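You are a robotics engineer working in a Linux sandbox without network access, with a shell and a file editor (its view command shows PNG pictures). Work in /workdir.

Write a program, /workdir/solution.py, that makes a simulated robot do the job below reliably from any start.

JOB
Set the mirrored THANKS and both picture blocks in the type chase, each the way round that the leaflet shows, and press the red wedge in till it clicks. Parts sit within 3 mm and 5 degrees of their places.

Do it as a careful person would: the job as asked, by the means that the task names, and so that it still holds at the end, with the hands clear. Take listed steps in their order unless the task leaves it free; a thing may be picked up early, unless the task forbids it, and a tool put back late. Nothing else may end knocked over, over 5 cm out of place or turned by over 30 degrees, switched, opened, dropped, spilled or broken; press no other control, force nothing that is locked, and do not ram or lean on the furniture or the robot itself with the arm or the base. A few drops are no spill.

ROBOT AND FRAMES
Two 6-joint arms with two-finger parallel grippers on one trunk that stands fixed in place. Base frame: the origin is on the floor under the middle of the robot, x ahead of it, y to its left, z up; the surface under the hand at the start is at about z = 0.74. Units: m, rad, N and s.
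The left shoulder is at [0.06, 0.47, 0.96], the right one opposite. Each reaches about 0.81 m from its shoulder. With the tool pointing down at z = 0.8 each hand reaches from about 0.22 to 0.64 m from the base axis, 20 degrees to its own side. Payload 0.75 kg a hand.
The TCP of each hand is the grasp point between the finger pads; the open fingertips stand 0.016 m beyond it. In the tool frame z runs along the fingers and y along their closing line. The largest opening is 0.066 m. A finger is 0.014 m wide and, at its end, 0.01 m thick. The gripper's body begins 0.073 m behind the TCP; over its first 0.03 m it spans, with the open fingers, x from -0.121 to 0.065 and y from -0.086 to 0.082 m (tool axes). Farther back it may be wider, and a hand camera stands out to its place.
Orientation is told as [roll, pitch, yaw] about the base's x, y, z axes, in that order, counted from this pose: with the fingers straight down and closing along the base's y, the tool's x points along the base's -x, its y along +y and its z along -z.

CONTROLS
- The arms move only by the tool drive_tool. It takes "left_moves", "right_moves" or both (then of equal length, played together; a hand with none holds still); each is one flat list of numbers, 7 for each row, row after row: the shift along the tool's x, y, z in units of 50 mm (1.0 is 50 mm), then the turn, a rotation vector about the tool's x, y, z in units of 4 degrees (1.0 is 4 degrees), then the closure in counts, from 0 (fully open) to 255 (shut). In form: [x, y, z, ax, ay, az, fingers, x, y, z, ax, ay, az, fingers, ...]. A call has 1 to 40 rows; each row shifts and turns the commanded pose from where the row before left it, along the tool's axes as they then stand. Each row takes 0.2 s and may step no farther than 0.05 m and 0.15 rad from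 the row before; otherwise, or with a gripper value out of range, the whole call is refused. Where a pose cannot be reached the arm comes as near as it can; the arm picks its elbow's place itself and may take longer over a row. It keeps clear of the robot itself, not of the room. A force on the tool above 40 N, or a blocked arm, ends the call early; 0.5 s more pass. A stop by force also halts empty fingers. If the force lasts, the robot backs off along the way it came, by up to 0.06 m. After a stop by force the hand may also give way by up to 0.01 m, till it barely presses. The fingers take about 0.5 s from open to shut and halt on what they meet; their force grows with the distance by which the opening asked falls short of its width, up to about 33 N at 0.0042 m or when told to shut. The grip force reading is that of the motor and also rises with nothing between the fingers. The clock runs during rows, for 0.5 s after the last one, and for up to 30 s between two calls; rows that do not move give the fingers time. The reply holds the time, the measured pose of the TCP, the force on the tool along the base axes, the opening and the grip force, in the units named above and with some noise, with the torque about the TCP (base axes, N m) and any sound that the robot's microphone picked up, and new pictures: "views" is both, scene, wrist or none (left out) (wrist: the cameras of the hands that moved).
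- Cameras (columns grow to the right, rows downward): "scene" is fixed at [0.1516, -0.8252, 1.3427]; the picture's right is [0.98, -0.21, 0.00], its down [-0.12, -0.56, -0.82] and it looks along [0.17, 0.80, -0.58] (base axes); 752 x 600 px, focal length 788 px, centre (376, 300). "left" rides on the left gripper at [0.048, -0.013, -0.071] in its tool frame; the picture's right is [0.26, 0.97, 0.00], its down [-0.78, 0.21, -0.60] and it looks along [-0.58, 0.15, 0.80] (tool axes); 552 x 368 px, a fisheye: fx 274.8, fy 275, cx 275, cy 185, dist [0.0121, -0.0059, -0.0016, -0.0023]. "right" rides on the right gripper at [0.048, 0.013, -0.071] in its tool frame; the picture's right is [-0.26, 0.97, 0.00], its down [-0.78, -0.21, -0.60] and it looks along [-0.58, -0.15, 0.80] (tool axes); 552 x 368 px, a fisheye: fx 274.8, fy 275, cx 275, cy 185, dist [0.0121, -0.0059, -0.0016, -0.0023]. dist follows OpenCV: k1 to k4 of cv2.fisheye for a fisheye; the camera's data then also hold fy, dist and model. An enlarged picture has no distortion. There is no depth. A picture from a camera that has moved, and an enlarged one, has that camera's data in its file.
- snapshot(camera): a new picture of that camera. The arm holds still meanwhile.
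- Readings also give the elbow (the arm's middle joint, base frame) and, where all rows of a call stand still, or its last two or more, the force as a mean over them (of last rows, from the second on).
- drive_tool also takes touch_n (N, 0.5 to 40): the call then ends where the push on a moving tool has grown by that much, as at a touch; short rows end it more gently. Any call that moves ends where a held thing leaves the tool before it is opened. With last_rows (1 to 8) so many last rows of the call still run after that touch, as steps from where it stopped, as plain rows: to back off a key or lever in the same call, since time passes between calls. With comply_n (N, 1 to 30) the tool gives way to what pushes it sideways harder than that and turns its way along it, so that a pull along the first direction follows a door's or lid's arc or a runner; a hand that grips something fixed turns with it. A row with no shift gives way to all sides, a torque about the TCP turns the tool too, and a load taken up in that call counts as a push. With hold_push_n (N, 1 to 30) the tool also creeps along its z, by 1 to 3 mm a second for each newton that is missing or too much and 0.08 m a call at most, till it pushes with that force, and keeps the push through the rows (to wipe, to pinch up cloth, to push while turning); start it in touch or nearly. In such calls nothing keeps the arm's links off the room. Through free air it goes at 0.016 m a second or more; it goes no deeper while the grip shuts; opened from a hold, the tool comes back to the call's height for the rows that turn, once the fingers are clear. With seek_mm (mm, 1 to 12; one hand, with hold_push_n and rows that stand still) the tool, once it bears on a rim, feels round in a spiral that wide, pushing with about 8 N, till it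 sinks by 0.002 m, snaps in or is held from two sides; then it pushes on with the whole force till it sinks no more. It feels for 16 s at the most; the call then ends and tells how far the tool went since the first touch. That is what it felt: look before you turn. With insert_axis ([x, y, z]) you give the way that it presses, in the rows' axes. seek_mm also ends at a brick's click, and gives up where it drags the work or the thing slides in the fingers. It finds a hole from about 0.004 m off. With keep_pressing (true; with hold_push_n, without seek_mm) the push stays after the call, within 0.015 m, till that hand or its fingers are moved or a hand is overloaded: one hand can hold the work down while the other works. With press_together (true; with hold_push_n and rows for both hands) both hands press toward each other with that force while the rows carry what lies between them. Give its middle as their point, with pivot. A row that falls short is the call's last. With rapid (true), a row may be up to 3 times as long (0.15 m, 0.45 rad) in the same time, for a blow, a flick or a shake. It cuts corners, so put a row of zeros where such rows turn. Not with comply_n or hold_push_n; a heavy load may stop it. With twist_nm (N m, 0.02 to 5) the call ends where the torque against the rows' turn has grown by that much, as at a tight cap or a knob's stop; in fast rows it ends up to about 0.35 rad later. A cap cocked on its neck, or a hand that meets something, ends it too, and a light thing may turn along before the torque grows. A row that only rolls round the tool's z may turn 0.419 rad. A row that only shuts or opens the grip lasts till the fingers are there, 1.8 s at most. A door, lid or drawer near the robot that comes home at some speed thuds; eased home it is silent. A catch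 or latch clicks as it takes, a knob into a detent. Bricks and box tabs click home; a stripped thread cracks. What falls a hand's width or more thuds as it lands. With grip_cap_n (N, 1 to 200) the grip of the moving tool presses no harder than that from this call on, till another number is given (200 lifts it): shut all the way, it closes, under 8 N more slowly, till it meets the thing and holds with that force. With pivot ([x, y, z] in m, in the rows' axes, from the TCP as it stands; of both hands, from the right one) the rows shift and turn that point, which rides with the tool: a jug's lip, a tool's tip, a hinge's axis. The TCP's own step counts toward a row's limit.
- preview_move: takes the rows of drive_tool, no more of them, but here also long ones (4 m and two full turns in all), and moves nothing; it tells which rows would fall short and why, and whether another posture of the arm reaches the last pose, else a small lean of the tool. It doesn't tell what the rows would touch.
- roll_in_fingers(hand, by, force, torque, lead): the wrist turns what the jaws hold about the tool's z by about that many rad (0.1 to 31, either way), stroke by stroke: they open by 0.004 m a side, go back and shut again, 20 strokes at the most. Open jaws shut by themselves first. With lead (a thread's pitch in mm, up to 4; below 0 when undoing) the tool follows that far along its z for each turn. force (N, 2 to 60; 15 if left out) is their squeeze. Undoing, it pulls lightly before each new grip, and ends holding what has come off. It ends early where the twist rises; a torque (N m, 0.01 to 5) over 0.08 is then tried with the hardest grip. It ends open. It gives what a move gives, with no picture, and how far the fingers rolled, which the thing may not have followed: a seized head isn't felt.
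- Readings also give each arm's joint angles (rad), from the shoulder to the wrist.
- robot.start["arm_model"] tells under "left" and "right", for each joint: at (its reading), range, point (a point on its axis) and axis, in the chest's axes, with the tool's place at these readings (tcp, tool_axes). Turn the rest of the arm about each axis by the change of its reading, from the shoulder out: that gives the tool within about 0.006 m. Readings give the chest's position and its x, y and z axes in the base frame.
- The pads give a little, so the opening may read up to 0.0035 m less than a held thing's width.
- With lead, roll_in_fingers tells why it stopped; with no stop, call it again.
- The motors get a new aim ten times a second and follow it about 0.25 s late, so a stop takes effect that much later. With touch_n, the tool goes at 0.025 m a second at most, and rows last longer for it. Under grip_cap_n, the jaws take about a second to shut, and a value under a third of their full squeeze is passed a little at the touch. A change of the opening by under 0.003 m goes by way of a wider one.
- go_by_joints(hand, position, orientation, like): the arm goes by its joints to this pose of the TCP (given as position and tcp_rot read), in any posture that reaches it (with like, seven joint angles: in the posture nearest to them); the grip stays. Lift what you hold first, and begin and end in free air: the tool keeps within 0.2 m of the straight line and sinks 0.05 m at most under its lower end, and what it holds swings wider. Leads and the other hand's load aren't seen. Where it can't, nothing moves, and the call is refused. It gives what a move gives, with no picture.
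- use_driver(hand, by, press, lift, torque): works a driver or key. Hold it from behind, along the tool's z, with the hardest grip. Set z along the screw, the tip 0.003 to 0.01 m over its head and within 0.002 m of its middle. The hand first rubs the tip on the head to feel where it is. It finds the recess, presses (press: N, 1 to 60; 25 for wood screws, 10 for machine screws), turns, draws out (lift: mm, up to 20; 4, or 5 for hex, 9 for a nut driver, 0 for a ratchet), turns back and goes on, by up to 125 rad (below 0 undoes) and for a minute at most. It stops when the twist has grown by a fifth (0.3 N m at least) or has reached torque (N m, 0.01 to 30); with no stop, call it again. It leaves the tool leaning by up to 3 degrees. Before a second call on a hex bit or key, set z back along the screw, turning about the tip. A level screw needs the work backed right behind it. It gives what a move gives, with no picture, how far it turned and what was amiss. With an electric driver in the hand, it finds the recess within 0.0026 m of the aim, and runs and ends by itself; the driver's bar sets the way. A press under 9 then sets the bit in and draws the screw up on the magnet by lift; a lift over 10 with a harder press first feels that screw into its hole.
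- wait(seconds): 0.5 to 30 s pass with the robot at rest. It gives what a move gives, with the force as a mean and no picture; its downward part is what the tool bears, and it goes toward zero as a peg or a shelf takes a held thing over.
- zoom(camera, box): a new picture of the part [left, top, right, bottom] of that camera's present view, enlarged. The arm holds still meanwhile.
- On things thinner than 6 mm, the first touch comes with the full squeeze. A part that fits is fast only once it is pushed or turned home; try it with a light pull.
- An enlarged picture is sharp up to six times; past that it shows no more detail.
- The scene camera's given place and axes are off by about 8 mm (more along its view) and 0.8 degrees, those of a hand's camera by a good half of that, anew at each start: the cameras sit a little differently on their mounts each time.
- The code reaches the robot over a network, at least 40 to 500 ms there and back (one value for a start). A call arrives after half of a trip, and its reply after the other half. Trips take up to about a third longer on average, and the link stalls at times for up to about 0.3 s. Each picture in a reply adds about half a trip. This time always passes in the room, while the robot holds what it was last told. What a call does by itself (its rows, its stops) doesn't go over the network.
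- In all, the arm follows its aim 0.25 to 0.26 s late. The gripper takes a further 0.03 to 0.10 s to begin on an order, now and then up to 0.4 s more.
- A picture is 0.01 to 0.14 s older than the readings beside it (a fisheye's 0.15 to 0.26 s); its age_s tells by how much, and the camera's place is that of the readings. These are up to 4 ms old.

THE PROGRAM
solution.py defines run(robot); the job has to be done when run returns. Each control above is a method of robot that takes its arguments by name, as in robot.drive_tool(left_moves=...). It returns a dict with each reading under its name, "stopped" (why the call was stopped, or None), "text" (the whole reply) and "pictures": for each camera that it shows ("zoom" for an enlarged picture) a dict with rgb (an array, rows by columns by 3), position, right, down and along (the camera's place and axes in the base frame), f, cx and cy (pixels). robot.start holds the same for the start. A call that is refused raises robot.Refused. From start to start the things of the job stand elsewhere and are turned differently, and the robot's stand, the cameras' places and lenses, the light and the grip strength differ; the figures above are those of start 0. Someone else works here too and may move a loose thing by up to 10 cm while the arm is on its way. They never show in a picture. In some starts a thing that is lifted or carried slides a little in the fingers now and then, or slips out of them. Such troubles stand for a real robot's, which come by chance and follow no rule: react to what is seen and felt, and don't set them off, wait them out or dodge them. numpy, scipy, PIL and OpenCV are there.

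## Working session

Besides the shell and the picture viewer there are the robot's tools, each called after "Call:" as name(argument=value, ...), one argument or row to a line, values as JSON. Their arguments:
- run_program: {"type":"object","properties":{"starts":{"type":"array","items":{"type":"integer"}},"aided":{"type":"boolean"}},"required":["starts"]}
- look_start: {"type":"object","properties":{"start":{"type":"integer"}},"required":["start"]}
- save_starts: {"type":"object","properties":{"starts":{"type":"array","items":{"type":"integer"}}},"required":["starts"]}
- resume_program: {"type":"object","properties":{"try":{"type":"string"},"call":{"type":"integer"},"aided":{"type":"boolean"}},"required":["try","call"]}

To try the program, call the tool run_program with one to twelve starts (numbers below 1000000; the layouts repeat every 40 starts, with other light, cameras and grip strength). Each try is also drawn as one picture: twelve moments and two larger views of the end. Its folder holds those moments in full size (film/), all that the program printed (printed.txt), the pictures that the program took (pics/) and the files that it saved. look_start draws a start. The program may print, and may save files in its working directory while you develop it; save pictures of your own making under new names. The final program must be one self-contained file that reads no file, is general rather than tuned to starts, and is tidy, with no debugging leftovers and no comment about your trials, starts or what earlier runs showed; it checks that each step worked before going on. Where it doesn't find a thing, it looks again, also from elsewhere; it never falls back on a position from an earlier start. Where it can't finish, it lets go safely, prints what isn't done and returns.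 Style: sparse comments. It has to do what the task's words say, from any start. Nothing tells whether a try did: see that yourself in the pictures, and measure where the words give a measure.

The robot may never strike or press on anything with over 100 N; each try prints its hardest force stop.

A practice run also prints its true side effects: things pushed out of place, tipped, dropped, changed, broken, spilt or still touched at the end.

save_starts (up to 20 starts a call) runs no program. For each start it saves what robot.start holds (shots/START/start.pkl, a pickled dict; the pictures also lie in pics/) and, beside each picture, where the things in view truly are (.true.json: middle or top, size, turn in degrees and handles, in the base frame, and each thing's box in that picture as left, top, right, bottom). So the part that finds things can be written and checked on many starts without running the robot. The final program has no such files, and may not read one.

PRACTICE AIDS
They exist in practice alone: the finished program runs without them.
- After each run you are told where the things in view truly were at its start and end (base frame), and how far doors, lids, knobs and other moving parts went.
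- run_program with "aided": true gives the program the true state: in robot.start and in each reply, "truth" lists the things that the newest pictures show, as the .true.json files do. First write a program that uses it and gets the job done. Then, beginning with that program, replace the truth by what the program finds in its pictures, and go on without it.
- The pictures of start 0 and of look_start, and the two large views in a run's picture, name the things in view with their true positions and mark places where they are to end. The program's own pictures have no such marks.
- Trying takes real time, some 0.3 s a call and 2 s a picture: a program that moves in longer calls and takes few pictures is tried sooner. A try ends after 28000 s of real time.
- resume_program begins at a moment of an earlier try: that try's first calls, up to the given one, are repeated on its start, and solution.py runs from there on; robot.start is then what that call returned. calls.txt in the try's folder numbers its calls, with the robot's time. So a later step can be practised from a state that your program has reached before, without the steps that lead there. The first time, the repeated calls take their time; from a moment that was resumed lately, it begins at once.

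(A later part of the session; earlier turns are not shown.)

```bash
cd /workdir && cat dev/src/a_* dev/src/b_*
```

```text
"""Sets the mirrored THANKS, the two picture blocks and the red wedge in the type chase.

Lengths are in mm, angles in rad, poses are 4 x 4 matrices. The frame of a part or of the
chase has its origin in the middle of the underside; a part is the right way round when its
axes are those of the chase.
"""
import itertools
import re
from collections import Counter, defaultdict, namedtuple
from contextlib import suppress

import cv2
import numpy as np
from numpy.linalg import inv, norm
from scipy.ndimage import distance_transform_edt, gaussian_filter, map_coordinates
from scipy.optimize import least_squares
from scipy.signal import fftconvolve
from scipy.spatial import ConvexHull
from scipy.spatial.transform import Rotation

DEG = np.pi / 180
TABLE_Z = 740.0
TIP = 16.0
CHASE_SIZE = (175.0, 115.9, 15.0)
FLOOR_Z = 6.0
POCKETS = {'row': (-71.4, 71.45, -41.5, -10.35), 'fern': (-71.4, 9.48, 10.4, 43.6),
           'daisy': (20.27, 71.45, 10.4, 43.6)}
LETTERS = 'SKNAHT'
WOOD_Z, GLYPH_Z = 20.3, 23.0
SIZES = {'S': (20.5, 30, WOOD_Z), 'K': (22.5, 30, WOOD_Z), 'N': (21.8, 30, WOOD_Z),
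         'A': (24.0, 30, WOOD_Z), 'H': (21.2, 30, WOOD_Z), 'T': (19.8, 30, WOOD_Z),
         'fern': (80.0, 32, WOOD_Z), 'daisy': (50.0, 32, WOOD_Z), 'wedge': (12.0, 30, 20.7)}
WEDGE_FOOT, WEDGE_KNEE = 5.0, 7.4

# Outlines of the raised faces, x,y in 0.1 mm; a semicolon begins a hole.
GLYPHS = {
    'S': '-20,125 -39,119 -64,103 -75,86 -82,69 -82,49 -29,49 -21,68 -9,76 5,76 20,70 25,60 22,47 '
         '13,41 -52,22 -74,3 -85,-23 -88,-49 -84,-70 -76,-91 -51,-116 -12,-126 38,-121 68,-104 '
         '85,-74 88,-39 33,-39 30,-59 22,-66 11,-70 -16,-67 -25,-62 -28,-53 -21,-42 -3,-34 '
         '38,-24 57,-14 75,4 86,38 84,72 67,103 36,122 13,125',
    'K': '-95,125 -33,21 -97,-125 -30,-125 9,-35 40,-68 40,-125 97,-125 97,125 40,125 40,23 -24,125',
    'N': '-94,125 -94,-125 -40,-125 39,-3 39,-125 94,-125 94,125 40,125 -39,3 -39,125',
    'A': '36,125 -36,125 -105,-125 -43,-125 -33,-90 34,-90 43,-125 105,-125; 1,52 21,-35 -20,-35',
    'H': '-91,125 -91,-125 -33,-125 -33,-30 33,-30 33,-125 91,-125 91,125 33,125 33,34 -33,34 -33,125',
    'T': '-84,125 -84,63 -27,63 -27,-125 27,-125 27,63 84,63 84,125',
    'fern': '-375,-36 -348,-83 -323,-108 -301,-100 -287,-62 -261,-109 -228,-145 -206,-107 -201,-76 '
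            '-164,-129 -147,-123 -133,-83 -106,-117 -91,-123 -67,-77 -34,-112 -8,-65 24,-100 52,-59 '
            '80,-80 102,-44 134,-70 160,-38 187,-51 208,-27 233,-37 253,-20 274,-26 294,-11 '
            '314,-19 376,5 329,27 311,22 296,38 271,30 253,49 227,38 207,63 179,47 161,75 140,66 '
            '129,49 107,89 80,78 68,111 57,122 35,107 17,81 3,123 -7,134 -28,117 -51,77 -64,112 '
            '-78,123 -101,108 -109,86 -118,120 -142,146 -182,81 -194,124 -214,142 -234,118 '
            '-257,70 -290,105 -308,98 -340,47 -345,2',
    'daisy': '219,28 186,42 199,66 197,82 178,84 142,71 140,109 126,130 105,116 84,133 64,102 '
             '43,108 35,98 35,72 43,46 -4,49 -39,31 -56,15 -45,2 -107,6 -60,36 -26,84 -16,109 '
             '-55,101 -90,83 -126,43 -140,12 -217,23 -220,14 -112,-9 16,-16 -6,-40 -16,-67 -1,-75 '
             '29,-73 23,-113 35,-134 64,-112 82,-122 97,-109 118,-123 138,-86 174,-100 181,-79 '
             '173,-52 210,-36 193,-7 214,13'}

TABLE, GREEN, STEEL, WOOD = (100, 132, 170), (62, 88, 76), (205, 200, 195), (215, 178, 122)
METAL, RED, BLACK = (92, 92, 88), (195, 62, 52), (42, 42, 43)


class Trouble(Exception):
    """A step went wrong, and the scene has to be looked at anew."""


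# ---------------------------------------------------------------- poses

def shift(x=0.0, y=0.0, z=0.0):
    steps = np.stack(np.broadcast_arrays(x, y, z), -1)
    pose = np.zeros(steps.shape[:-1] + (4, 4)) + np.eye(4)
    pose[..., :3, 3] = steps
    return pose


def turn(x=0.0, y=0.0, z=0.0):
    vectors = np.stack(np.broadcast_arrays(x, y, z), -1)
    pose = np.zeros(vectors.shape[:-1] + (4, 4)) + np.eye(4)
    pose[..., :3, :3] = Rotation.from_rotvec(vectors.reshape(-1, 3)).as_matrix().reshape(vectors.shape + (3,))
    return pose


def nudge(step):
    return shift(*step[:3]) @ turn(*step[3:])


def offset(pose):
    return np.r_[pose[:3, 3], Rotation.from_matrix(pose[:3, :3]).as_rotvec()]


def blend(first, second, share):
    return first @ nudge(offset(inv(first) @ second) * share)


def flat(x, y, yaw=0.0):
    return shift(x, y, TABLE_Z) @ turn(z=yaw)


def yaw_of(pose):
    return np.arctan2(pose[1, 0] - pose[0, 1], pose[0, 0] + pose[1, 1])


def levelled(pose):
    return flat(pose[0, 3], pose[1, 3], yaw_of(pose))


def apply(pose, points):
    if np.ndim(points) == 1:
        return apply(pose, [points])[..., 0, :]
    return np.asarray(points, float) @ np.swapaxes(pose[..., :3, :3], -1, -2) + pose[..., None, :3, 3]


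def unit(vectors):
    return vectors / (norm(vectors, axis=-1, keepdims=True) + 1e-12)


def box(x0, x1, y0, y1, z0, z1):
    return np.array(list(itertools.product((x0, x1), (y0, y1), (z0, z1))), float)


def grid(xs, ys, z):
    return np.stack(np.broadcast_arrays(xs[:, None], ys, z), -1)


UPRIGHT, DOWN = np.eye(4), turn(y=np.pi)
# Turns that lay a part on each of its faces, and that lean it from there onto each of its edges.
FACES = turn(np.array([0, 0, 0, 90, -90, 180]) * DEG, np.array([0, 90, -90, 0, 0, 0]) * DEG)
EDGES = (turn(np.array([30, -30, 0, 0]) * DEG, np.array([0, 0, 30, -30]) * DEG) @ FACES[:, None]).reshape(-1, 4, 4)


# ---------------------------------------------------------------- shapes

class Shape:
    """Coloured convex solids, perhaps with a raised glyph, and points along all their edges."""

    def __init__(self, solids, glyph=None, spacing=1.5, lowest=-np.inf):
        self.solids, self.glyph, edges = [], None, []
        for corners, colour in solids:
            hull = ConvexHull(corners)
            self.solids.append((np.unique(hull.equations.round(5), axis=0), np.array(colour, float)))
            for i, j in itertools.combinations(range(len(hull.simplices)), 2):
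                shared = sorted(set(hull.simplices[i]) & set(hull.simplices[j]))
                if len(shared) == 2 and hull.equations[i, :3] @ hull.equations[j, :3] < 0.99:
                    edges.append(corners[shared])
        if glyph:
            rings = [np.array([p.split(',') for p in ring.split()], np.int32) for ring in glyph.split(';')]
            self.glyph = np.zeros((400, 900), np.uint8)
            cv2.fillPoly(self.glyph, [ring + (450, 200) for ring in rings], 1)
            for ring, z in itertools.product(rings, (WOOD_Z, GLYPH_Z)):
                ring = np.c_[ring / 10, np.full(len(ring), z)]
                edges += list(np.stack([ring, np.roll(ring, 1, axis=0)], 1))
        points, tangents = [], []
        for a, b in edges:
            count = max(1, int(norm(b - a) / spacing))
            points += [a + (b - a) * (k + 0.5) / count for k in range(count)]
            tangents += [unit(b - a)] * count
        keep = np.array(points)[:, 2] > lowest
        self.points, self.tangents = np.array(points)[keep], np.array(tangents)[keep]
        corners = np.concatenate([corners for corners, _ in solids] + edges)
        self.corners = corners[ConvexHull(corners).vertices]
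        self.bounds = corners.min(0), corners.max(0)

    def cast(self, eye, rays, up):
        """Distance and colour at which rays from the eye meet the shape."""
        depth, colours = np.full(len(rays), np.inf), np.zeros((len(rays), 3))
        for planes, colour in self.solids:
            slope = rays @ planes[:, :3].T + 1e-12
            reach = -(planes[:, :3] @ eye + planes[:, 3]) / slope
            entries = np.where(slope < 0, reach, -np.inf)
            entry = entries.max(1)
            hit = (entry > 0) & (entry < depth) & (entry < np.where(slope > 0, reach, np.inf).min(1))
            light = np.where(planes[:, :3] @ up > 0.6, 1.0, 0.5)
            depth[hit], colours[hit] = entry[hit], light[entries[hit].argmax(1), None] * colour
        if self.glyph is not None:
            for z in np.linspace(GLYPH_Z, WOOD_Z + 0.02, 6):
                reach = (z - eye[2]) / (rays[:, 2] + 1e-12)
                cell = np.clip((eye[:2] + reach[:, None] * rays[:, :2]) * 10 + (450.5, 200.5), 0, (899, 399))
                hit = self.glyph[cell[:, 1].astype(int), cell[:, 0].astype(int)] > 0
                hit &= (reach > 0) & (reach < depth)
                depth[hit], colours[hit] = reach[hit], np.multiply(METAL, 1.0 if z == GLYPH_Z else 0.6)
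        return depth, colours


def part_shape(name):
    x, y, z = np.multiply(SIZES[name], (0.5, 0.5, 1))
    if name == 'wedge':
        foot = box(-WEDGE_FOOT / 2, WEDGE_FOOT / 2, -y, y, 0, 0)[::2]
        return Shape([(np.r_[box(-x, x, -y, y, WEDGE_KNEE, z), foot], RED)], spacing=0.8)
    return Shape([(box(-x, x, -y, y, 0, z), WOOD)], GLYPHS[name])


def chase_shape():
    x, y, z = np.multiply(CHASE_SIZE, (0.5, 0.5, 1))
    row, fern, daisy = POCKETS.values()
    bars = [(-x, x, -y, row[2]), (-x, x, row[3], fern[2]), (-x, x, fern[3], y),
            (-x, row[0], -y, y), (row[1], x, -y, y), (fern[1], daisy[0], row[3], y)]
    solids = [(box(*bar, 0 if k != 1 else 1, z), GREEN) for k, bar in enumerate(bars)]
    solids += [(box(*pocket, FLOOR_Z - 0.1, FLOOR_Z), STEEL) for pocket in POCKETS.values()]
    return Shape(solids, spacing=3.0)


def finger_corners(side, opening):
    """One finger's end in the tool's frame."""
    return np.array([(x, side * (opening / 2 + y), TIP - s) for s in (0, 75)
                     for x in (5 + 0.19 * s, -5 - 0.376 * s) for y in (0.106 * s, 1.7 + 0.457 * s)])


def middle_of(name, pose):
    return apply(pose, np.mean(SHAPES[name].bounds, axis=0))


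def stances(name, turns=FACES):
    """The part turned in these ways, and standing with its middle over the origin."""
    return shift(*-middle_of(name, turns)[:, :2].T, -apply(turns, SHAPES[name].corners)[..., 2].min(1)) @ turns


def resting(name, pose):
    """The nearest pose in which the part lies flat on the table."""
    stance = max(stances(name), key=lambda stance: stance[2, :3] @ pose[2, :3])
    return flat(*middle_of(name, pose)[:2], yaw_of(pose @ inv(stance))) @ stance


def spun(name, pose, angle):
    """A pose turned about the vertical through the thing's middle."""
    middle = shift(*middle_of(name, pose))
    return middle @ turn(z=angle) @ inv(middle) @ pose


def squared(name, pose):
    """The nearest pose in which the part doesn't lean."""
    level = resting(name, pose)
    return shift(*middle_of(name, pose) - middle_of(name, level)) @ level


SHAPES = {name: part_shape(name) for name in SIZES}
SHAPES['chase'] = chase_shape()
SHAPES['tips'] = Shape([(finger_corners(side, 66.1), BLACK) for side in (1, -1)], spacing=0.7, lowest=TIP - 22)
SHAPES.update({side: Shape([(finger_corners(side, 0), BLACK)], spacing=20) for side in (1, -1)})


# ---------------------------------------------------------------- seeing

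def features(rgb):
    """Warmth, redness and a little brightness: what tells the materials apart in sun and shade."""
    r, g, b = np.moveaxis(np.asarray(rgb, np.float32), -1, 0)
    total = r + g + b + 90
    return np.stack([(r - b) / total, 0.6 * (r + b - 2 * g) / total, 0.13 * np.log(total)], -1)


def render(scene, eye, rays):
    """Distance and colour along rays into a scene, which maps the names of shapes to poses."""
    depth, colours = np.full(len(rays), np.inf), np.tile(np.array(TABLE, float), (len(rays), 1))
    for name, pose in scene.items():
        near, seen = SHAPES[name].cast(apply(inv(pose), eye), rays @ pose[:3, :3], pose[2, :3])
        hit = near < depth
        depth[hit], colours[hit] = near[hit], seen[hit]
    return depth, colours


def correlation(images, patterns):
    """Normalised correlation of each image with its pattern at every place, channel by channel."""
    patterns = patterns - patterns.mean((1, 2), keepdims=True)
    rows, columns = patterns.shape[1:3]
    mean, square = (np.array([cv2.blur(one, (columns, rows), anchor=(0, 0))[:1 - rows, :1 - columns] for one in values])
                    for values in (images, images * images))
    spread = ((square - mean * mean).sum(-1, keepdims=True) + 2e-4) * rows * columns
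    own = (patterns ** 2).sum((1, 2, 3), keepdims=True) + 1e-9
    return fftconvolve(images, patterns[:, ::-1, ::-1], 'valid', axes=(1, 2)) / np.sqrt(spread * own)


ALL_YAWS = np.arange(36) * 10 * DEG
LOOSE, LEVEL, FREE = (12, 12, 25, 0.08, 0.08, 0.1), (4, 4, 3, 0.008, 0.008, 0.1), (6, 6, 6, 0.2, 0.2, 0.2)
Fit = namedtuple('Fit', 'pose score count worst')
Find = namedtuple('Find', 'quality name pose stance')


class View:
    """An enlarged picture, with the pose of its camera and the arm and joint angles that it was taken with."""

    def __init__(self, picture, camera, arm=None, q=None):
        self.rgb, self.focal = picture['rgb'], picture['f']
        self.centre = np.array([picture['cx'], picture['cy']]) - 0.35
        self.features = features(cv2.GaussianBlur(self.rgb.astype(np.float32), (0, 0), 0.9))
        self.camera, self.arm, self.q = camera, arm, q

    @property
    def eye(self):
        return self.camera[:3, 3]

    @property
    def middle(self):
        return self.on_plane([np.divide(self.rgb.shape[1::-1], 2)], 0)[0, :2]

    def pixels(self, points):
        local = apply(inv(self.camera), points)
        return self.focal * local[..., :2] / np.maximum(local[..., 2:], 1e-6) + self.centre

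    def rays(self, pixels):
        local = np.c_[(pixels - self.centre) / self.focal, np.ones(len(pixels))]
        return unit(local) @ self.camera[:3, :3].T

    def inside(self, pixels):
        return ((pixels > 1) & (pixels < np.subtract(self.rgb.shape[1::-1], 2))).all(-1)

    def sample(self, pixels):
        where = [pixels[..., 1], pixels[..., 0]]
        return np.stack([map_coordinates(self.features[..., k], where, order=1, mode='nearest')
                         for k in range(3)], -1)

    def on_plane(self, pixels, height):
        rays = self.rays(np.asarray(pixels))
        return self.eye + rays * ((TABLE_Z + height - self.eye[2]) / np.minimum(rays[:, 2:], -0.01))

    def warp(self, image, corner, step, shape):
        """An image of this view, laid out on a plane: rows along the corner's x, columns along its y."""
        lens = np.array([[self.focal, 0, self.centre[0]], [0, self.focal, self.centre[1]], [0, 0, 1]])
        plane = lens @ (inv(self.camera) @ corner)[:3, [1, 0, 3]] * (step, step, 1)
        return cv2.warpPerspective(image, plane, tuple(shape[::-1]), flags=cv2.INTER_LINEAR | cv2.WARP_INVERSE_MAP)

    def blue(self):
        """The pixels that show the table top, less small patches such as those printed on a leaflet."""
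        coldest = self.features[..., 0] <= np.percentile(self.features[..., 0], 10)
        usual = np.median(self.features[coldest], axis=0)
        warmth, redness, light = np.moveaxis(self.features - usual, -1, 0)
        mask = (warmth < max(0.045, -usual[0] / 2)) & (abs(redness) < 0.03) & (light > -0.09) & (usual[0] < -0.02)
        _, labels, stats, _ = cv2.connectedComponentsWithStats(cv2.erode(mask.astype(np.uint8), None))
        side = 50 * self.focal / (self.eye[2] - TABLE_Z)
        return cv2.dilate(((labels > 0) & (stats[labels, cv2.CC_STAT_AREA] > side ** 2)).astype(np.uint8), None)

    def warm(self):
        """The pixels at or near wood or red."""
        warmth = self.features[..., 0] - np.clip(np.median(self.features[..., 0]), -0.02, 0.02)
        return cv2.dilate((warmth > 0.085).astype(np.uint8), None, iterations=int(3 * self.focal / (self.eye[2] - TABLE_Z)))

    def silhouettes(self, things, margin):
        mask = np.zeros(self.rgb.shape[:2], np.uint8)
        for name, pose in things.items():
            corners = SHAPES[name].corners
            pixels = self.pixels(apply(pose, corners + margin * np.sign(corners - corners.mean(0))))
            if abs(pixels).max() < 5000:
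                cv2.fillConvexPoly(mask, cv2.convexHull(pixels.astype(np.int32)), 1)
        return mask

    def search(self, name, stance, centre, radius, yaws, scene):
        """Matches a shape's expected look near a place, and gives (score, pose) for each yaw, best first."""
        corners = apply(stance, SHAPES[name].corners)
        step = 2.5 if name == 'chase' else 0.8
        half, reach = (abs(corners[:, :2]).max(0) / step).astype(int) + 4, int(radius / step)
        top, frames = corners[:, 2].max() - 1, flat(*centre, yaws)
        cells = grid(*(np.arange(-n, n + 1) * step for n in half), top)
        image = cv2.GaussianBlur(self.features, (0, 0), 0.3 * step * self.focal / norm(self.eye - (*centre, TABLE_Z)))
        image -= np.median(image[::8, ::8], (0, 1))
        seen = np.array([self.warp(image, corner, step, 2 * (half + reach) + 1)
                         for corner in frames @ shift(*-(half + reach) * step, top)])
        wanted = np.array([render({**scene, name: frame @ stance}, self.eye, unit(points - self.eye))[1]
                           for frame, points in zip(frames, apply(frames, cells.reshape(-1, 3)))])
        wanted = gaussian_filter(features(wanted).reshape(-1, *cells.shape), (0, 0.9, 0.9, 0))
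        scores = np.maximum(correlation(seen, wanted).sum(-1), 0)
        if name in GLYPHS and stance[2, 2] > 0.95:
            # The glyph counts in any colours, since glare can turn it white.
            face = np.s_[:, 5:-5, 5:-5]
            scores = np.sqrt(scores * norm(correlation(seen[face], wanted[face][..., :1]), axis=-1))
        scores = scores.reshape(len(frames), -1)
        poses = frames @ shift(*(np.array(np.divmod(scores.argmax(1), 2 * reach + 1)) - reach) * step) @ stance
        return sorted(zip(scores.max(1), poses), key=lambda found: -found[0])

    def identify(self, guesses, centre, radius, yaws=ALL_YAWS, scene=None):
        """The likeliest of these (name, stance) near a place, best first."""
        scene, matches, found = scene or {}, [], []
        around = self.sample(self.pixels(grid(*(c + np.linspace(-radius, radius, 15) for c in centre), TABLE_Z + 12)))
        for name, stance in guesses:
            if name != 'wedge' or around[..., 1].max() > 0.06:
                matches += [(score, name, pose, stance)
                            for score, pose in self.search(name, stance, centre, radius, yaws, scene)[:6]]
        for score, name, pose, stance in sorted(matches, key=lambda match: -match[0]):
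            if len(found) < 6 and score > 0.4 and not any(
                    one.stance is stance and one.name == name and norm(offset(inv(pose) @ one.pose)[3:]) < 0.4
                    for one in found):
                level = abs(stance[2, :3]).max() > 0.998 and apply(stance, SHAPES[name].corners)[:, 2].min() < 4
                if name == 'chase':
                    fit = self.fit(name, pose, LOOSE, scene, 6)
                elif level:
                    fit = self.match(name, pose, (np.reshape(LEVEL, (2, 3)) @ abs(stance[:3, :3])).ravel(), scene, 2)
                else:
                    fit = self.match(name, self.fit(name, pose, FREE, scene).pose, FREE, scene, 2)
                found.append(Find(score * fit.score, name, fit.pose, stance))
        return sorted(found, key=lambda one: -one.quality)

    def recognise(self, name, pose, radius, yaws, scene):
        """Looks for a part near a pose, and turned by these angles from it."""
        centre, yaw = middle_of(name, pose)[:2], yaw_of(pose)
        return self.identify([(name, inv(flat(*centre, yaw)) @ pose)], centre, radius, yaw + np.array(yaws) * DEG, scene)

    def likeness(self, name, pose, scene):
        """How well the colours follow a glyph, or the wedge's outline, in any light; None if too little of it shows."""
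        x, y, z = np.multiply(SIZES[name], (0.5, 0.5, 1))
        if name == 'wedge':
            points = np.mgrid[-x - 6:x + 7:2, -y - 4:y + 5:2, 3:z + 5:3].reshape(3, -1).T
        else:
            points = grid(np.arange(1 - x, x - 1, 0.7), np.arange(1 - y, y - 1, 0.7), z).reshape(-1, 3)
        points = apply(pose, points)
        rays, pixels = unit(points - self.eye), self.pixels(points)
        own, colours = render({name: pose}, self.eye, rays)
        shows = render({**scene, name: pose}, self.eye, rays)[0] >= own
        if name == 'wedge':
            keep, marked = self.inside(pixels), shows & (own < np.inf)
        else:
            keep, marked = self.inside(pixels) & shows & (rays @ pose[:3, 2] < -0.3), colours[:, 0] <= METAL[0]
        if min(np.sum(keep & marked), np.sum(keep & ~marked)) < 100:
            return None
        seen, marked = np.c_[self.sample(pixels[keep]), np.ones(keep.sum())], marked[keep]
        return np.std(seen @ np.linalg.lstsq(seen, marked, rcond=None)[0]) / np.std(marked)

    def outline(self, name, pose, scene):
        """The shape's edge points that should show, their normals in the picture and the step in colour."""
        shape, scene = SHAPES[name], {**scene, name: pose}
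        local, points = shape.points, apply(pose, shape.points)
        pixels = self.pixels(points)
        along = unit(self.pixels(points + 0.1 * shape.tangents @ pose[:3, :3].T) - pixels)
        distance = norm(points - self.eye, axis=1)
        keep = self.inside(pixels) & (render(scene, self.eye, unit(points - self.eye))[0] > distance - 0.4)
        local, pixels, normals = local[keep], pixels[keep], along[keep] @ [[0, 1], [-1, 0]]
        scale = self.focal / np.median(distance)
        far = max(0.6 * scale, 2.0)
        probes = pixels + np.array([-far, -0.15 * scale, 0.15 * scale, far])[:, None, None] * normals
        seen = features(render(scene, self.eye, self.rays(probes.reshape(-1, 2)))[1]).reshape(4, -1, 3)
        steps = seen[2] - seen[1]
        size = norm(steps, axis=1)
        clean = np.maximum(norm(seen[0] - seen[1], axis=1), norm(seen[3] - seen[2], axis=1)) < 0.6 * size
        keep = clean & (size > 0.055)
        return local[keep], normals[keep], steps[keep], scale

    def profiles(self, pixels, normals, steps, reach):
        """How much of the expected step shows at each half pixel across the edges."""
        places = np.arange(-np.ceil(reach) - 1.5, np.ceil(reach) + 1.6, 0.5)
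        seen = self.sample(pixels[:, None] + places[:, None] * normals[:, None])
        level = np.einsum('ijk,ik->ij', seen, steps) / (steps ** 2).sum(1, keepdims=True)
        return places[3:-3], level[:, 6:] - level[:, :-6]

    def fit(self, name, guess, slack, scene=None, reach=3.0, anchor=None):
        """Fits a shape to the picture's edges; slack is the doubt about the anchor, in its own axes."""
        pose, scene = guess, scene or {}
        anchor = guess if anchor is None else anchor
        ranges = [r for r in (reach, reach / 2, reach / 4) if r > 0.7] + [0.7, 0.5]
        for stage, span in enumerate(ranges):
            local, normals, steps, scale = self.outline(name, pose, scene)
            if len(local) < 12:
                return Fit(guess, 0.0, 0, 0.0)
            span = max(span * scale, 2.0)
            pixels = self.pixels(apply(pose, local))
            places, strength = self.profiles(pixels, normals, steps, span)
            rows, expected = np.arange(len(local)), np.zeros(len(local))
            if stage == 0:
                grid = np.linspace(-span, span, 31)
                moves = np.clip(np.array(list(itertools.product(grid, grid))) @ normals.T, -span, span)
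                votes = np.clip(strength, 0, 0.5)[rows, np.rint((moves - places[0]) * 2).astype(int)].sum(1)
                expected = moves[votes.argmax()]
            near = np.exp(-((places - expected[:, None]) / (span * (0.5 if stage == 0 else 1.2))) ** 2)
            best = np.clip((strength * near).argmax(1), 1, len(places) - 2)
            before, peak, after = (strength[rows, best + k] for k in (-1, 0, 1))
            found = places[best] + np.clip(0.25 * (after - before) / np.maximum(2 * peak - before - after, 1e-3), -1, 1)
            edges = pixels + found[:, None] * normals
            trust = np.clip(peak / 0.4 - 0.2, 0, 1) / (0.6 * scale) ** 2
            # Blur moves every edge toward its dark side; by how much is fitted along with the pose.
            bloom = np.clip(self.sample(edges + 2 * normals)[:, 2] - self.sample(edges - 2 * normals)[:, 2], -0.2, 0.2) / 0.2
            miss = expected - found
            for _ in range(4):
                weights = trust / (1 + (miss / max(0.2 * span, 0.5)) ** 2) ** 2
                now = self.pixels(apply(pose, local))
                slopes = np.array([((self.pixels(apply(pose @ nudge(step), local)) - now) * normals).sum(1) / 1e-4
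                                   for step in np.eye(6) * 1e-4] + [bloom])
                miss = ((now - edges) * normals).sum(1)
                prior = 1 / np.square([*slack, 1.0])
                step = -np.linalg.solve(slopes * weights @ slopes.T + np.diag(prior),
                                        slopes @ (weights * miss) + prior * np.r_[offset(inv(anchor) @ pose), 0])
                pose, miss = pose @ nudge(step[:6]), miss + step @ slopes
        good = np.clip(peak / 0.25, 0, 1) * np.exp(-(miss / max(0.3 * scale, 1.0)) ** 2)
        # A fit that has slid along its long edges still scores well, but not on the edges across them.
        across = (normals @ np.array([np.cos(ALL_YAWS), np.sin(ALL_YAWS)])) ** 6
        return Fit(pose, good.mean(), len(local), ((good @ across + 1) / (across.sum(0) + 2)).min())

    def match(self, name, guess, slack, scene, reach=3.0):
        """Fits a part, and scores it mainly by its likeness where that can be told."""
        fit = self.fit(name, guess, slack, scene, reach)
        likeness = self.likeness(name, fit.pose, scene)
        if likeness is None:
            return fit
        return fit._replace(score=max((1 + fit.score) / 2 - (2 if name == 'wedge' else 1) * (1 - likeness), 0))
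```

```bash
cd /workdir && cat dev/src/c_* dev/src/d_*
```

```text
# ---------------------------------------------------------------- one arm

LOWEST = np.array([-3.0, -1.75, 0.45, -3.0, 0.25, -2.98])
HIGHEST = np.array([3.0, 1.19, 2.9, 3.0, 2.15, 2.98])
DEAD_BAND = np.array([5.5, 12.0, 5.8, 1.6, 1.4, 4.2]) / 1000
TRIM_LIMIT = np.array([8, 12, 15, 15, 20, 15]) / 1000
COMPLIANCE, WEIGHT = 3.6e-6, 10.3
TIPS_ON_TCP = shift(x=2.5)
SHOULDER, ELBOW = np.array([60.0, 470.0, 960.0]), (59.55, 300.0)
FOREARM, HAND = 300.0, 199.7


def reading(reply, hand):
    pose = shift(*np.multiply(reply[hand + '_position'], 1000))
    pose[:3, :3] = Rotation.from_euler('xyz', reply[hand + '_tcp_rot']).as_matrix()
    return pose @ DOWN


def told_camera(picture):
    pose = shift(*np.multiply(picture['position'], 1000))
    pose[:3, :3] = Rotation.from_matrix(np.transpose([picture[k] for k in ('right', 'down', 'along')])).as_matrix()
    return pose


def closure_for(opening):
    return float(np.clip(255 * (1 - opening / 66.1), 0, 255))


class Arm:
    """An arm with what has been learnt of its joints' offsets and of its camera's seat."""

    def __init__(self, robot, hand, sounds):
        self.robot, self.hand, self.sounds = robot, hand, sounds
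        self.side = 1 if hand == 'right' else -1
        self.shoulder = SHOULDER * (1, -self.side, 1)
        self.lens = robot.start['pictures'][hand]
        self.told_mount = inv(reading(robot.start, hand)) @ told_camera(self.lens)
        self.mount = inv(TIPS_ON_TCP) @ self.told_mount
        self.errors, self.reading_bias = np.zeros(12), np.eye(4)
        self.aim, self.heading, self.trim = None, np.zeros(6), np.zeros(6)
        self.closure, self.parked, self.adrift = 0.0, False, True
        self.load, self.held = None, None
        self.read(robot.start)

    def forward(self, q):
        s, q = self.side, np.moveaxis(q, -1, 0)
        return (shift(*self.shoulder) @ turn(z=s * q[0]) @ turn(y=q[1]) @ shift(ELBOW[0], 0, ELBOW[1])
                @ turn(y=q[2]) @ shift(z=FOREARM) @ turn(z=s * q[3]) @ turn(y=q[4]) @ turn(z=s * q[5])
                @ shift(z=HAND))

    def inverse(self, pose):
        x, y, z = np.moveaxis(apply(pose, (0, 0, -HAND)) - self.shoulder, -1, 0)
        upper, crook, s = np.hypot(*ELBOW), np.arctan2(*ELBOW), self.side
        bend = np.arccos(np.clip((x * x + y * y + z * z - upper ** 2 - FOREARM ** 2) / (2 * upper * FOREARM), -1, 1))
        swing = np.arctan2(y, x)
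        lift = np.arctan2(np.hypot(x, y), z) - np.arctan2(FOREARM * np.sin(bend), upper + FOREARM * np.cos(bend))
        rest = turn(y=-lift - bend) @ turn(z=-swing) @ pose
        return np.stack([s * swing, lift - crook, bend + crook, s * np.arctan2(rest[..., 1, 2], rest[..., 0, 2]),
                         np.arccos(np.clip(rest[..., 2, 2], -1, 1)),
                         s * np.arctan2(rest[..., 2, 1], -rest[..., 2, 0])], -1)

    def tool_at(self, q):
        return shift(*self.errors[9:]) @ self.forward(q + self.errors[:6]) @ TIPS_ON_TCP

    def camera_at(self, q):
        return self.tool_at(q) @ shift(z=TIP) @ turn(*self.errors[6:9]) @ shift(z=-TIP) @ self.mount

    def joints_for(self, tool):
        return self.inverse(shift(*-self.errors[9:]) @ tool @ inv(TIPS_ON_TCP)) - self.errors[:6]

    def margin(self, q):
        """How far the nearest joint is from the end of its useful range."""
        return np.minimum(q - LOWEST, HIGHEST - q).min(-1)

    def jacobian(self, q, point=(0, 0, 0)):
        places = apply(self.tool_at(q + 1e-5 * np.eye(7, 6)), point)
        return (places[:6] - places[6]).T / 1e-5

    @property
    def tool(self):
        return self.tool_at(self.q)

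    @property
    def part(self):
        return self.tool @ self.held

    def read(self, reply):
        self.q = self.inverse(reading(reply, self.hand) @ self.reading_bias)
        self.opening = reply[self.hand + '_grip_width'] * 1000
        self.force = np.array(reply[self.hand + '_force'])
        self.reply = reply

    def call(self, control, **arguments):
        try:
            reply = getattr(self.robot, control)(**arguments)
        except self.robot.Refused as refusal:
            self.adrift = True
            raise Trouble(f'{control} was refused: {refusal}')
        self.sounds += re.findall('snap|click|pop', str(reply.get('heard')))
        return reply

    def play(self, aims, closure=None, rest=1, **options):
        """Sends the commanded pose through these joint angles."""
        self.closure = self.closure if closure is None else closure
        rows, last, ahead = [], self.aim, list(aims)[::-1]
        while ahead:
            step = offset(inv(self.forward(last)) @ self.forward(ahead[-1]))
            if norm(step[:3]) > 40 or max(norm(step[3:]), *abs(ahead[-1] - last)) > 0.14:
                ahead.append((last + ahead[-1]) / 2)
            else:
                last = ahead.pop()
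                rows.append(([*step[:3] / 50, *step[3:] / (4 * DEG), self.closure], last))
        rows += [([0] * 6 + [self.closure], last)] * rest
        for first in range(0, len(rows), 40):
            batch = rows[first:first + 40]
            moves = [float(value) for row, _ in batch for value in row]
            self.read(self.call('drive_tool', **{self.hand + '_moves': moves}, **options))
            self.aim = batch[-1][1]
            if self.reply['stopped'] or 'out of reach' in self.reply['text']:
                self.aim, self.adrift = self.q + COMPLIANCE * WEIGHT * self.jacobian(self.q)[2], True
                raise Trouble(f'the {self.hand} arm stopped: {self.reply["stopped"] or "out of reach"}')

    def follow(self, path, push=0.0, **options):
        """Takes the joints along a path, allowing for their sag and friction, with a downward push in N."""
        aims, last = [], self.q
        for q in path:
            self.heading = np.clip(self.heading + (q - last) / 5e-4, -1, 1)
            aims.append(q + COMPLIANCE * (WEIGHT - push) * self.jacobian(q)[2] + self.heading * DEAD_BAND + self.trim)
            last = q
        self.play(aims, **options)
        if not push:
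            self.trim = np.clip(self.trim + 0.4 * (last - self.q), -TRIM_LIMIT, TRIM_LIMIT)

    def go(self, goal, step=4.0, **options):
        """Takes the hand straight to a pose, by this many mm a row."""
        tool = self.tool
        count = int(norm(goal[:3, 3] - tool[:3, 3]) / step) + 1
        self.follow(self.joints_for(np.array([blend(tool, goal, (k + 1) / count) for k in range(count)])), **options)

    def reach(self, goal, **options):
        """Goes to a pose in free air, and tries again as long as it is well off."""
        for _ in range(3):
            miss = offset(shift(z=-TIP) @ inv(goal) @ self.tool @ shift(z=TIP))
            if norm(miss[:3]) > 2.2 or norm(miss[3:]) > 0.04:
                self.go(goal, **options)

    def relax(self):
        """Takes the strain off the joints, so that the hand doesn't spring aside when it lets go."""
        self.heading, self.trim = np.zeros(6), np.zeros(6)
        self.follow([self.q], push=1.0)

    def glide(self, start, end):
        """Joint angles that take the hand straight from one posture to another."""
        first, last = self.forward(start), self.forward(end)
        count = int(max(norm(last[:3, 3] - first[:3, 3]) / 25, abs(end - start).max() / 0.1)) + 1
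        shares = np.linspace(0, 1, count + 1)[1:]
        poses = first + shares[:, None, None] * (last - first)
        poses[:, :3, 2] = unit(poses[:, :3, 2])
        path = self.inverse(poses)
        path[:, 5] = start[5] + shares * (end[5] - start[5])
        return path

    def take_over(self):
        """A short move by the joints, after which the commanded pose is known."""
        pose = shift(z=15) @ reading(self.reply, self.hand)
        self.read(self.call(
            'go_by_joints', hand=self.hand, position=(pose[:3, 3] / 1000).tolist(), like=self.reply[self.hand + '_joint angles'],
            orientation=Rotation.from_matrix((pose @ DOWN)[:3, :3]).as_euler('xyz').tolist()))
        self.aim, self.adrift = self.inverse(pose), bool(self.reply['stopped'])

    def open_to(self, opening):
        self.play([], closure=closure_for(opening), rest=3)

    def zoom_on(self, point, half):
        """An enlarged picture that reaches this far to each side of a point."""
        return self.zoom(point + box(-half, half, -half, half, 0, 0) @ self.camera_at(self.q)[:3, :3].T)

    def zoom(self, points):
        """An enlarged picture that covers these points as far as the camera sees them."""
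        local = apply(inv(self.camera_at(self.q)), points)
        angle = np.arctan2(norm(local[:, :2], axis=1), local[:, 2])
        radius = angle * np.polyval([*self.lens['dist'][::-1], 1], angle ** 2) * self.lens['f']
        pixels = unit(local[:, :2]) * radius[:, None] + (self.lens['cx'], self.lens['cy'])
        size = np.array(self.lens['rgb'].shape[1::-1])
        low, high = np.clip(pixels.min(0), 0, size), np.clip(pixels.max(0), 0, size)
        extent = np.clip(0.92 * (high - low), 92, size)
        low = np.clip((low + high - extent) / 2, 0, size - extent)
        picture = self.call('zoom', camera=self.hand, box=[int(v) for v in (*low, *(low + extent))])['pictures']['zoom']
        pose = told_camera(picture) @ inv(self.told_mount)
        self.reading_bias = blend(self.reading_bias, inv(reading(self.reply, self.hand)) @ pose, 0.1)
        self.q = self.inverse(pose)
        return View(picture, self.camera_at(self.q), self, self.q)

    def fingertips(self):
        """Where the open fingers show, against where the camera's seat has them."""
        view = self.zoom(apply(self.tool, box(-12, 14, -45, 45, 5, TIP + 4)))
        view.camera = self.mount
        ray = unit((0, 0, TIP) - view.eye)
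        return max((view.fit('tips', shift(*ray * depth), (8, 8, 8, 0.01, 0.01, 0.01), reach=10, anchor=np.eye(4))
                    for depth in range(-18, 19, 3)), key=lambda fit: fit.score)


def calibrate(sightings, chase):
    """Fits the arms' errors, and the chase's pose, to (arm, joints, chase as its camera saw it)."""
    arms = list(dict.fromkeys(arm for arm, _, _ in sightings))
    doubt = np.array([0.01, 0.01, 0.015, 0.04, 0.04, 0.05, 0.008, 0.008, 0.008, 3, 3, 3])

    def misses(values):
        pose, found = flat(*values[:3]), []
        for arm, errors in zip(arms, values[4:].reshape(-1, 12)):
            arm.errors = errors + np.r_[np.zeros(11), values[3]]
            found.append(errors / doubt)
        for arm, q, seen in sightings:
            miss = offset(inv(pose) @ arm.camera_at(q) @ seen) / (0.6, 0.6, 0.8, 0.003, 0.003, 0.002)
            found.append(miss / (1 + miss @ miss / 25) ** 0.4)
        return np.concatenate(found + [values[3:4] / 20])

    start = np.r_[chase[:2, 3], yaw_of(chase), 0, np.zeros(12 * len(arms))]
    values = least_squares(misses, start, x_scale=np.r_[10, 10, 0.03, 5, np.tile(doubt, len(arms))]).x
    misses(values)
    return flat(*values[:3])


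# ---------------------------------------------------------------- the room

CELL, TALLEST, LEAFLET_LEAN = 5.0, 270.0, 22 * DEG
STAND_FRONT, STAND_HEIGHT = 175.0, 95.0
CELLS = grid(np.arange(100, 900, CELL), np.arange(-750, 750, CELL), TABLE_Z)
# Balls (x, y, z, radius) in the tool's frame that cover the fingers, then the hand and its cameras.
FINGER_BALLS = np.array([(0, 24, 8, 8), (0, -24, 8, 8), (-3, 32, -20, 17), (-3, -32, -20, 17)], float)
HAND_BALLS = np.array([(x, side * y, z, radius) for side in (1, -1) for x, y, z, radius in (
    (-5, 42, -54, 22), (-12, 72, -84, 15), (12, 72, -84, 15), (0, 38, -88, 28), (52, 13, -76, 15),
    (-96, 8, -112, 28))] + [(-55, 0, -122, 18), (0, 0, -120, 40), (0, 0, -165, 42), (0, 0, -200, 50)], float)


def look_up(table, points):
    places = np.moveaxis((points - CELLS[0, 0]) / CELL, -1, 0)[:table.ndim]
    return map_coordinates(table, places.reshape(table.ndim, -1), order=1, mode='nearest').reshape(places.shape[1:])


def distance_to(things, points):
    """How far points are from the nearest of these things, each taken as a box; below 0 inside."""
    least = np.full(points.shape[:-1], 500.0)
    for name, pose in things.items():
        low, high = SHAPES[name].bounds
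        beyond = abs(apply(inv(pose), points) - (low + high) / 2) - (high - low) / 2
        least = np.minimum(least, norm(np.maximum(beyond, 0), axis=-1) + np.minimum(beyond.max(-1), 0))
    return least


def footprint(name, poses):
    """Points all over the ground that an upright thing covers, at half the chase's height."""
    low, high = SHAPES[name].bounds
    xs, ys = (np.linspace(a, b, int((b - a) / 7) + 2) for a, b in zip(low[:2], high[:2]))
    return apply(poses, grid(xs, ys, CHASE_SIZE[2] / 2).reshape(-1, 3))


def gap(name, poses, things):
    return distance_to(things, footprint(name, poses)).min(-1)


def opened(mask, radius):
    """The part of a mask that discs of this radius can fill."""
    return mask & (distance_transform_edt(distance_transform_edt(mask) <= radius) <= radius + 0.5)


def spots(views, known):
    """Middle and radius of each small unknown thing on the table or the chase, also close to a large one."""
    layout = shift(*CELLS[0, 0]) @ shift(z=14), CELL / 2, np.multiply(CELLS.shape[:2], 2)
    parts = {name: pose for name, pose in known.items() if name != 'chase'}
    free = np.sum([view.warp(view.blue() | view.silhouettes(parts, 3) | view.silhouettes(known, 3) & ~view.warm(), *layout)
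                   for view in views], axis=0)
    seen = np.sum([view.warp(np.ones(view.rgb.shape[:2], np.uint8), *layout) for view in views], axis=0)
    other = free <= 0.35 * seen
    count, labels = cv2.connectedComponents(opened(other & ~opened(other, 12), 1.5).astype(np.uint8))
    for label in range(1, count):
        points = np.argwhere((labels == label) & (seen > 0)) * CELL / 2 + CELLS[0, 0, :2]
        if len(points) > 30:
            centre, radius = cv2.minEnclosingCircle(points.astype(np.float32))
            if radius < 80 and abs(centre[1]) < 560:
                yield np.array(centre), radius


def leaflet_feet(table):
    """Middle, normal and length of the long straight edges at which the leaning leaflets end the free table."""
    ends = CELLS[:-8][table[:-8] & ~np.any([table[k:len(table) - 8 + k] for k in range(1, 9)], axis=0)][:, :2]
    ends = ends[np.argsort(ends[:, 1])]
    ends = ends[ends[:, 0] < ends[:, 0].max() - 60]
    while len(ends):
        runs = []
        for angle in np.arange(-30, 30) * DEG:
            outward = np.array([np.cos(angle), np.sin(angle)])
            for level in np.unique((ends @ outward / 3).round()) * 3:
                near = np.flatnonzero(abs(ends @ outward - level) < 6)
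                run = max(np.split(near, np.flatnonzero(np.diff(ends[near, 1]) > 45) + 1), key=len)
                runs.append((len(run) - np.std(ends[run] @ outward), run, outward))
        _, run, outward = max(runs, key=lambda entry: entry[0])
        if len(run) * CELL < 200:
            return
        middle = (ends[run[0]] + ends[run[-1]]) / 2
        yield middle + outward * np.mean((ends[run] - middle) @ outward), outward, 2 * norm(ends[run[0]] - middle)
        ends = np.delete(ends, run, axis=0)


class Room:
    """Where the table is free, and how high whatever else stands on it may be."""

    def __init__(self):
        self.set(np.full(CELLS.shape[:2], TALLEST), np.zeros(CELLS.shape[:2], bool))

    def set(self, heights, table):
        self.heights, self.inland = heights, distance_transform_edt(table) * CELL
        taken = heights[..., None] > np.arange(0, TALLEST + 130, CELL)
        self.space = distance_transform_edt(~taken) * CELL - CELL / 2

    def carve(self, views, things):
        """Space is free wherever a camera saw the table, or a thing of the job, through it."""
        heights = np.full(CELLS.shape[:2], TALLEST)
        for view in views:
            free = view.blue() | view.silhouettes(things, 6)
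            for z in np.arange(0, TALLEST, 10):
                seen = view.warp(free, shift(*CELLS[0, 0]) @ shift(z=z), CELL, heights.shape) > 0
                heights[seen] = np.minimum(heights[seen], z)
        table = heights == 0
        hull = cv2.convexHull(np.argwhere(table)[:, ::-1].astype(np.int32))
        depth = cv2.fillConvexPoly(np.zeros(table.shape, np.uint8), hull, 1).cumsum(0)
        heights[(depth <= 3) & (depth[-1] > 20)] = 0
        heights[CELLS[..., 0] < STAND_FRONT] = STAND_HEIGHT
        heights[norm(abs(CELLS[..., :2]) - SHOULDER[:2], axis=-1) < 90] = TALLEST
        for foot, outward, span in leaflet_feet(table):
            behind = (CELLS[..., :2] - foot) @ outward
            within = (behind > 0) & (abs((CELLS[..., :2] - foot) @ (-outward[1], outward[0])) < span / 2 + CELL)
            heights[within] = np.minimum(behind[within] / np.tan(LEAFLET_LEAN), TALLEST)
        self.set(heights, table)

    def clearance(self, tools):
        """The least distance from the hand to anything that isn't part of the job."""
        balls = np.r_[FINGER_BALLS, HAND_BALLS]
        centres = apply(tools, balls[:, :3])
        above = (centres[..., 2] - balls[:, 3] - TABLE_Z - GLYPH_Z)[..., len(FINGER_BALLS):]
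        return np.minimum((look_up(self.space, centres) - balls[:, 3]).min(-1), above.min(-1))
```

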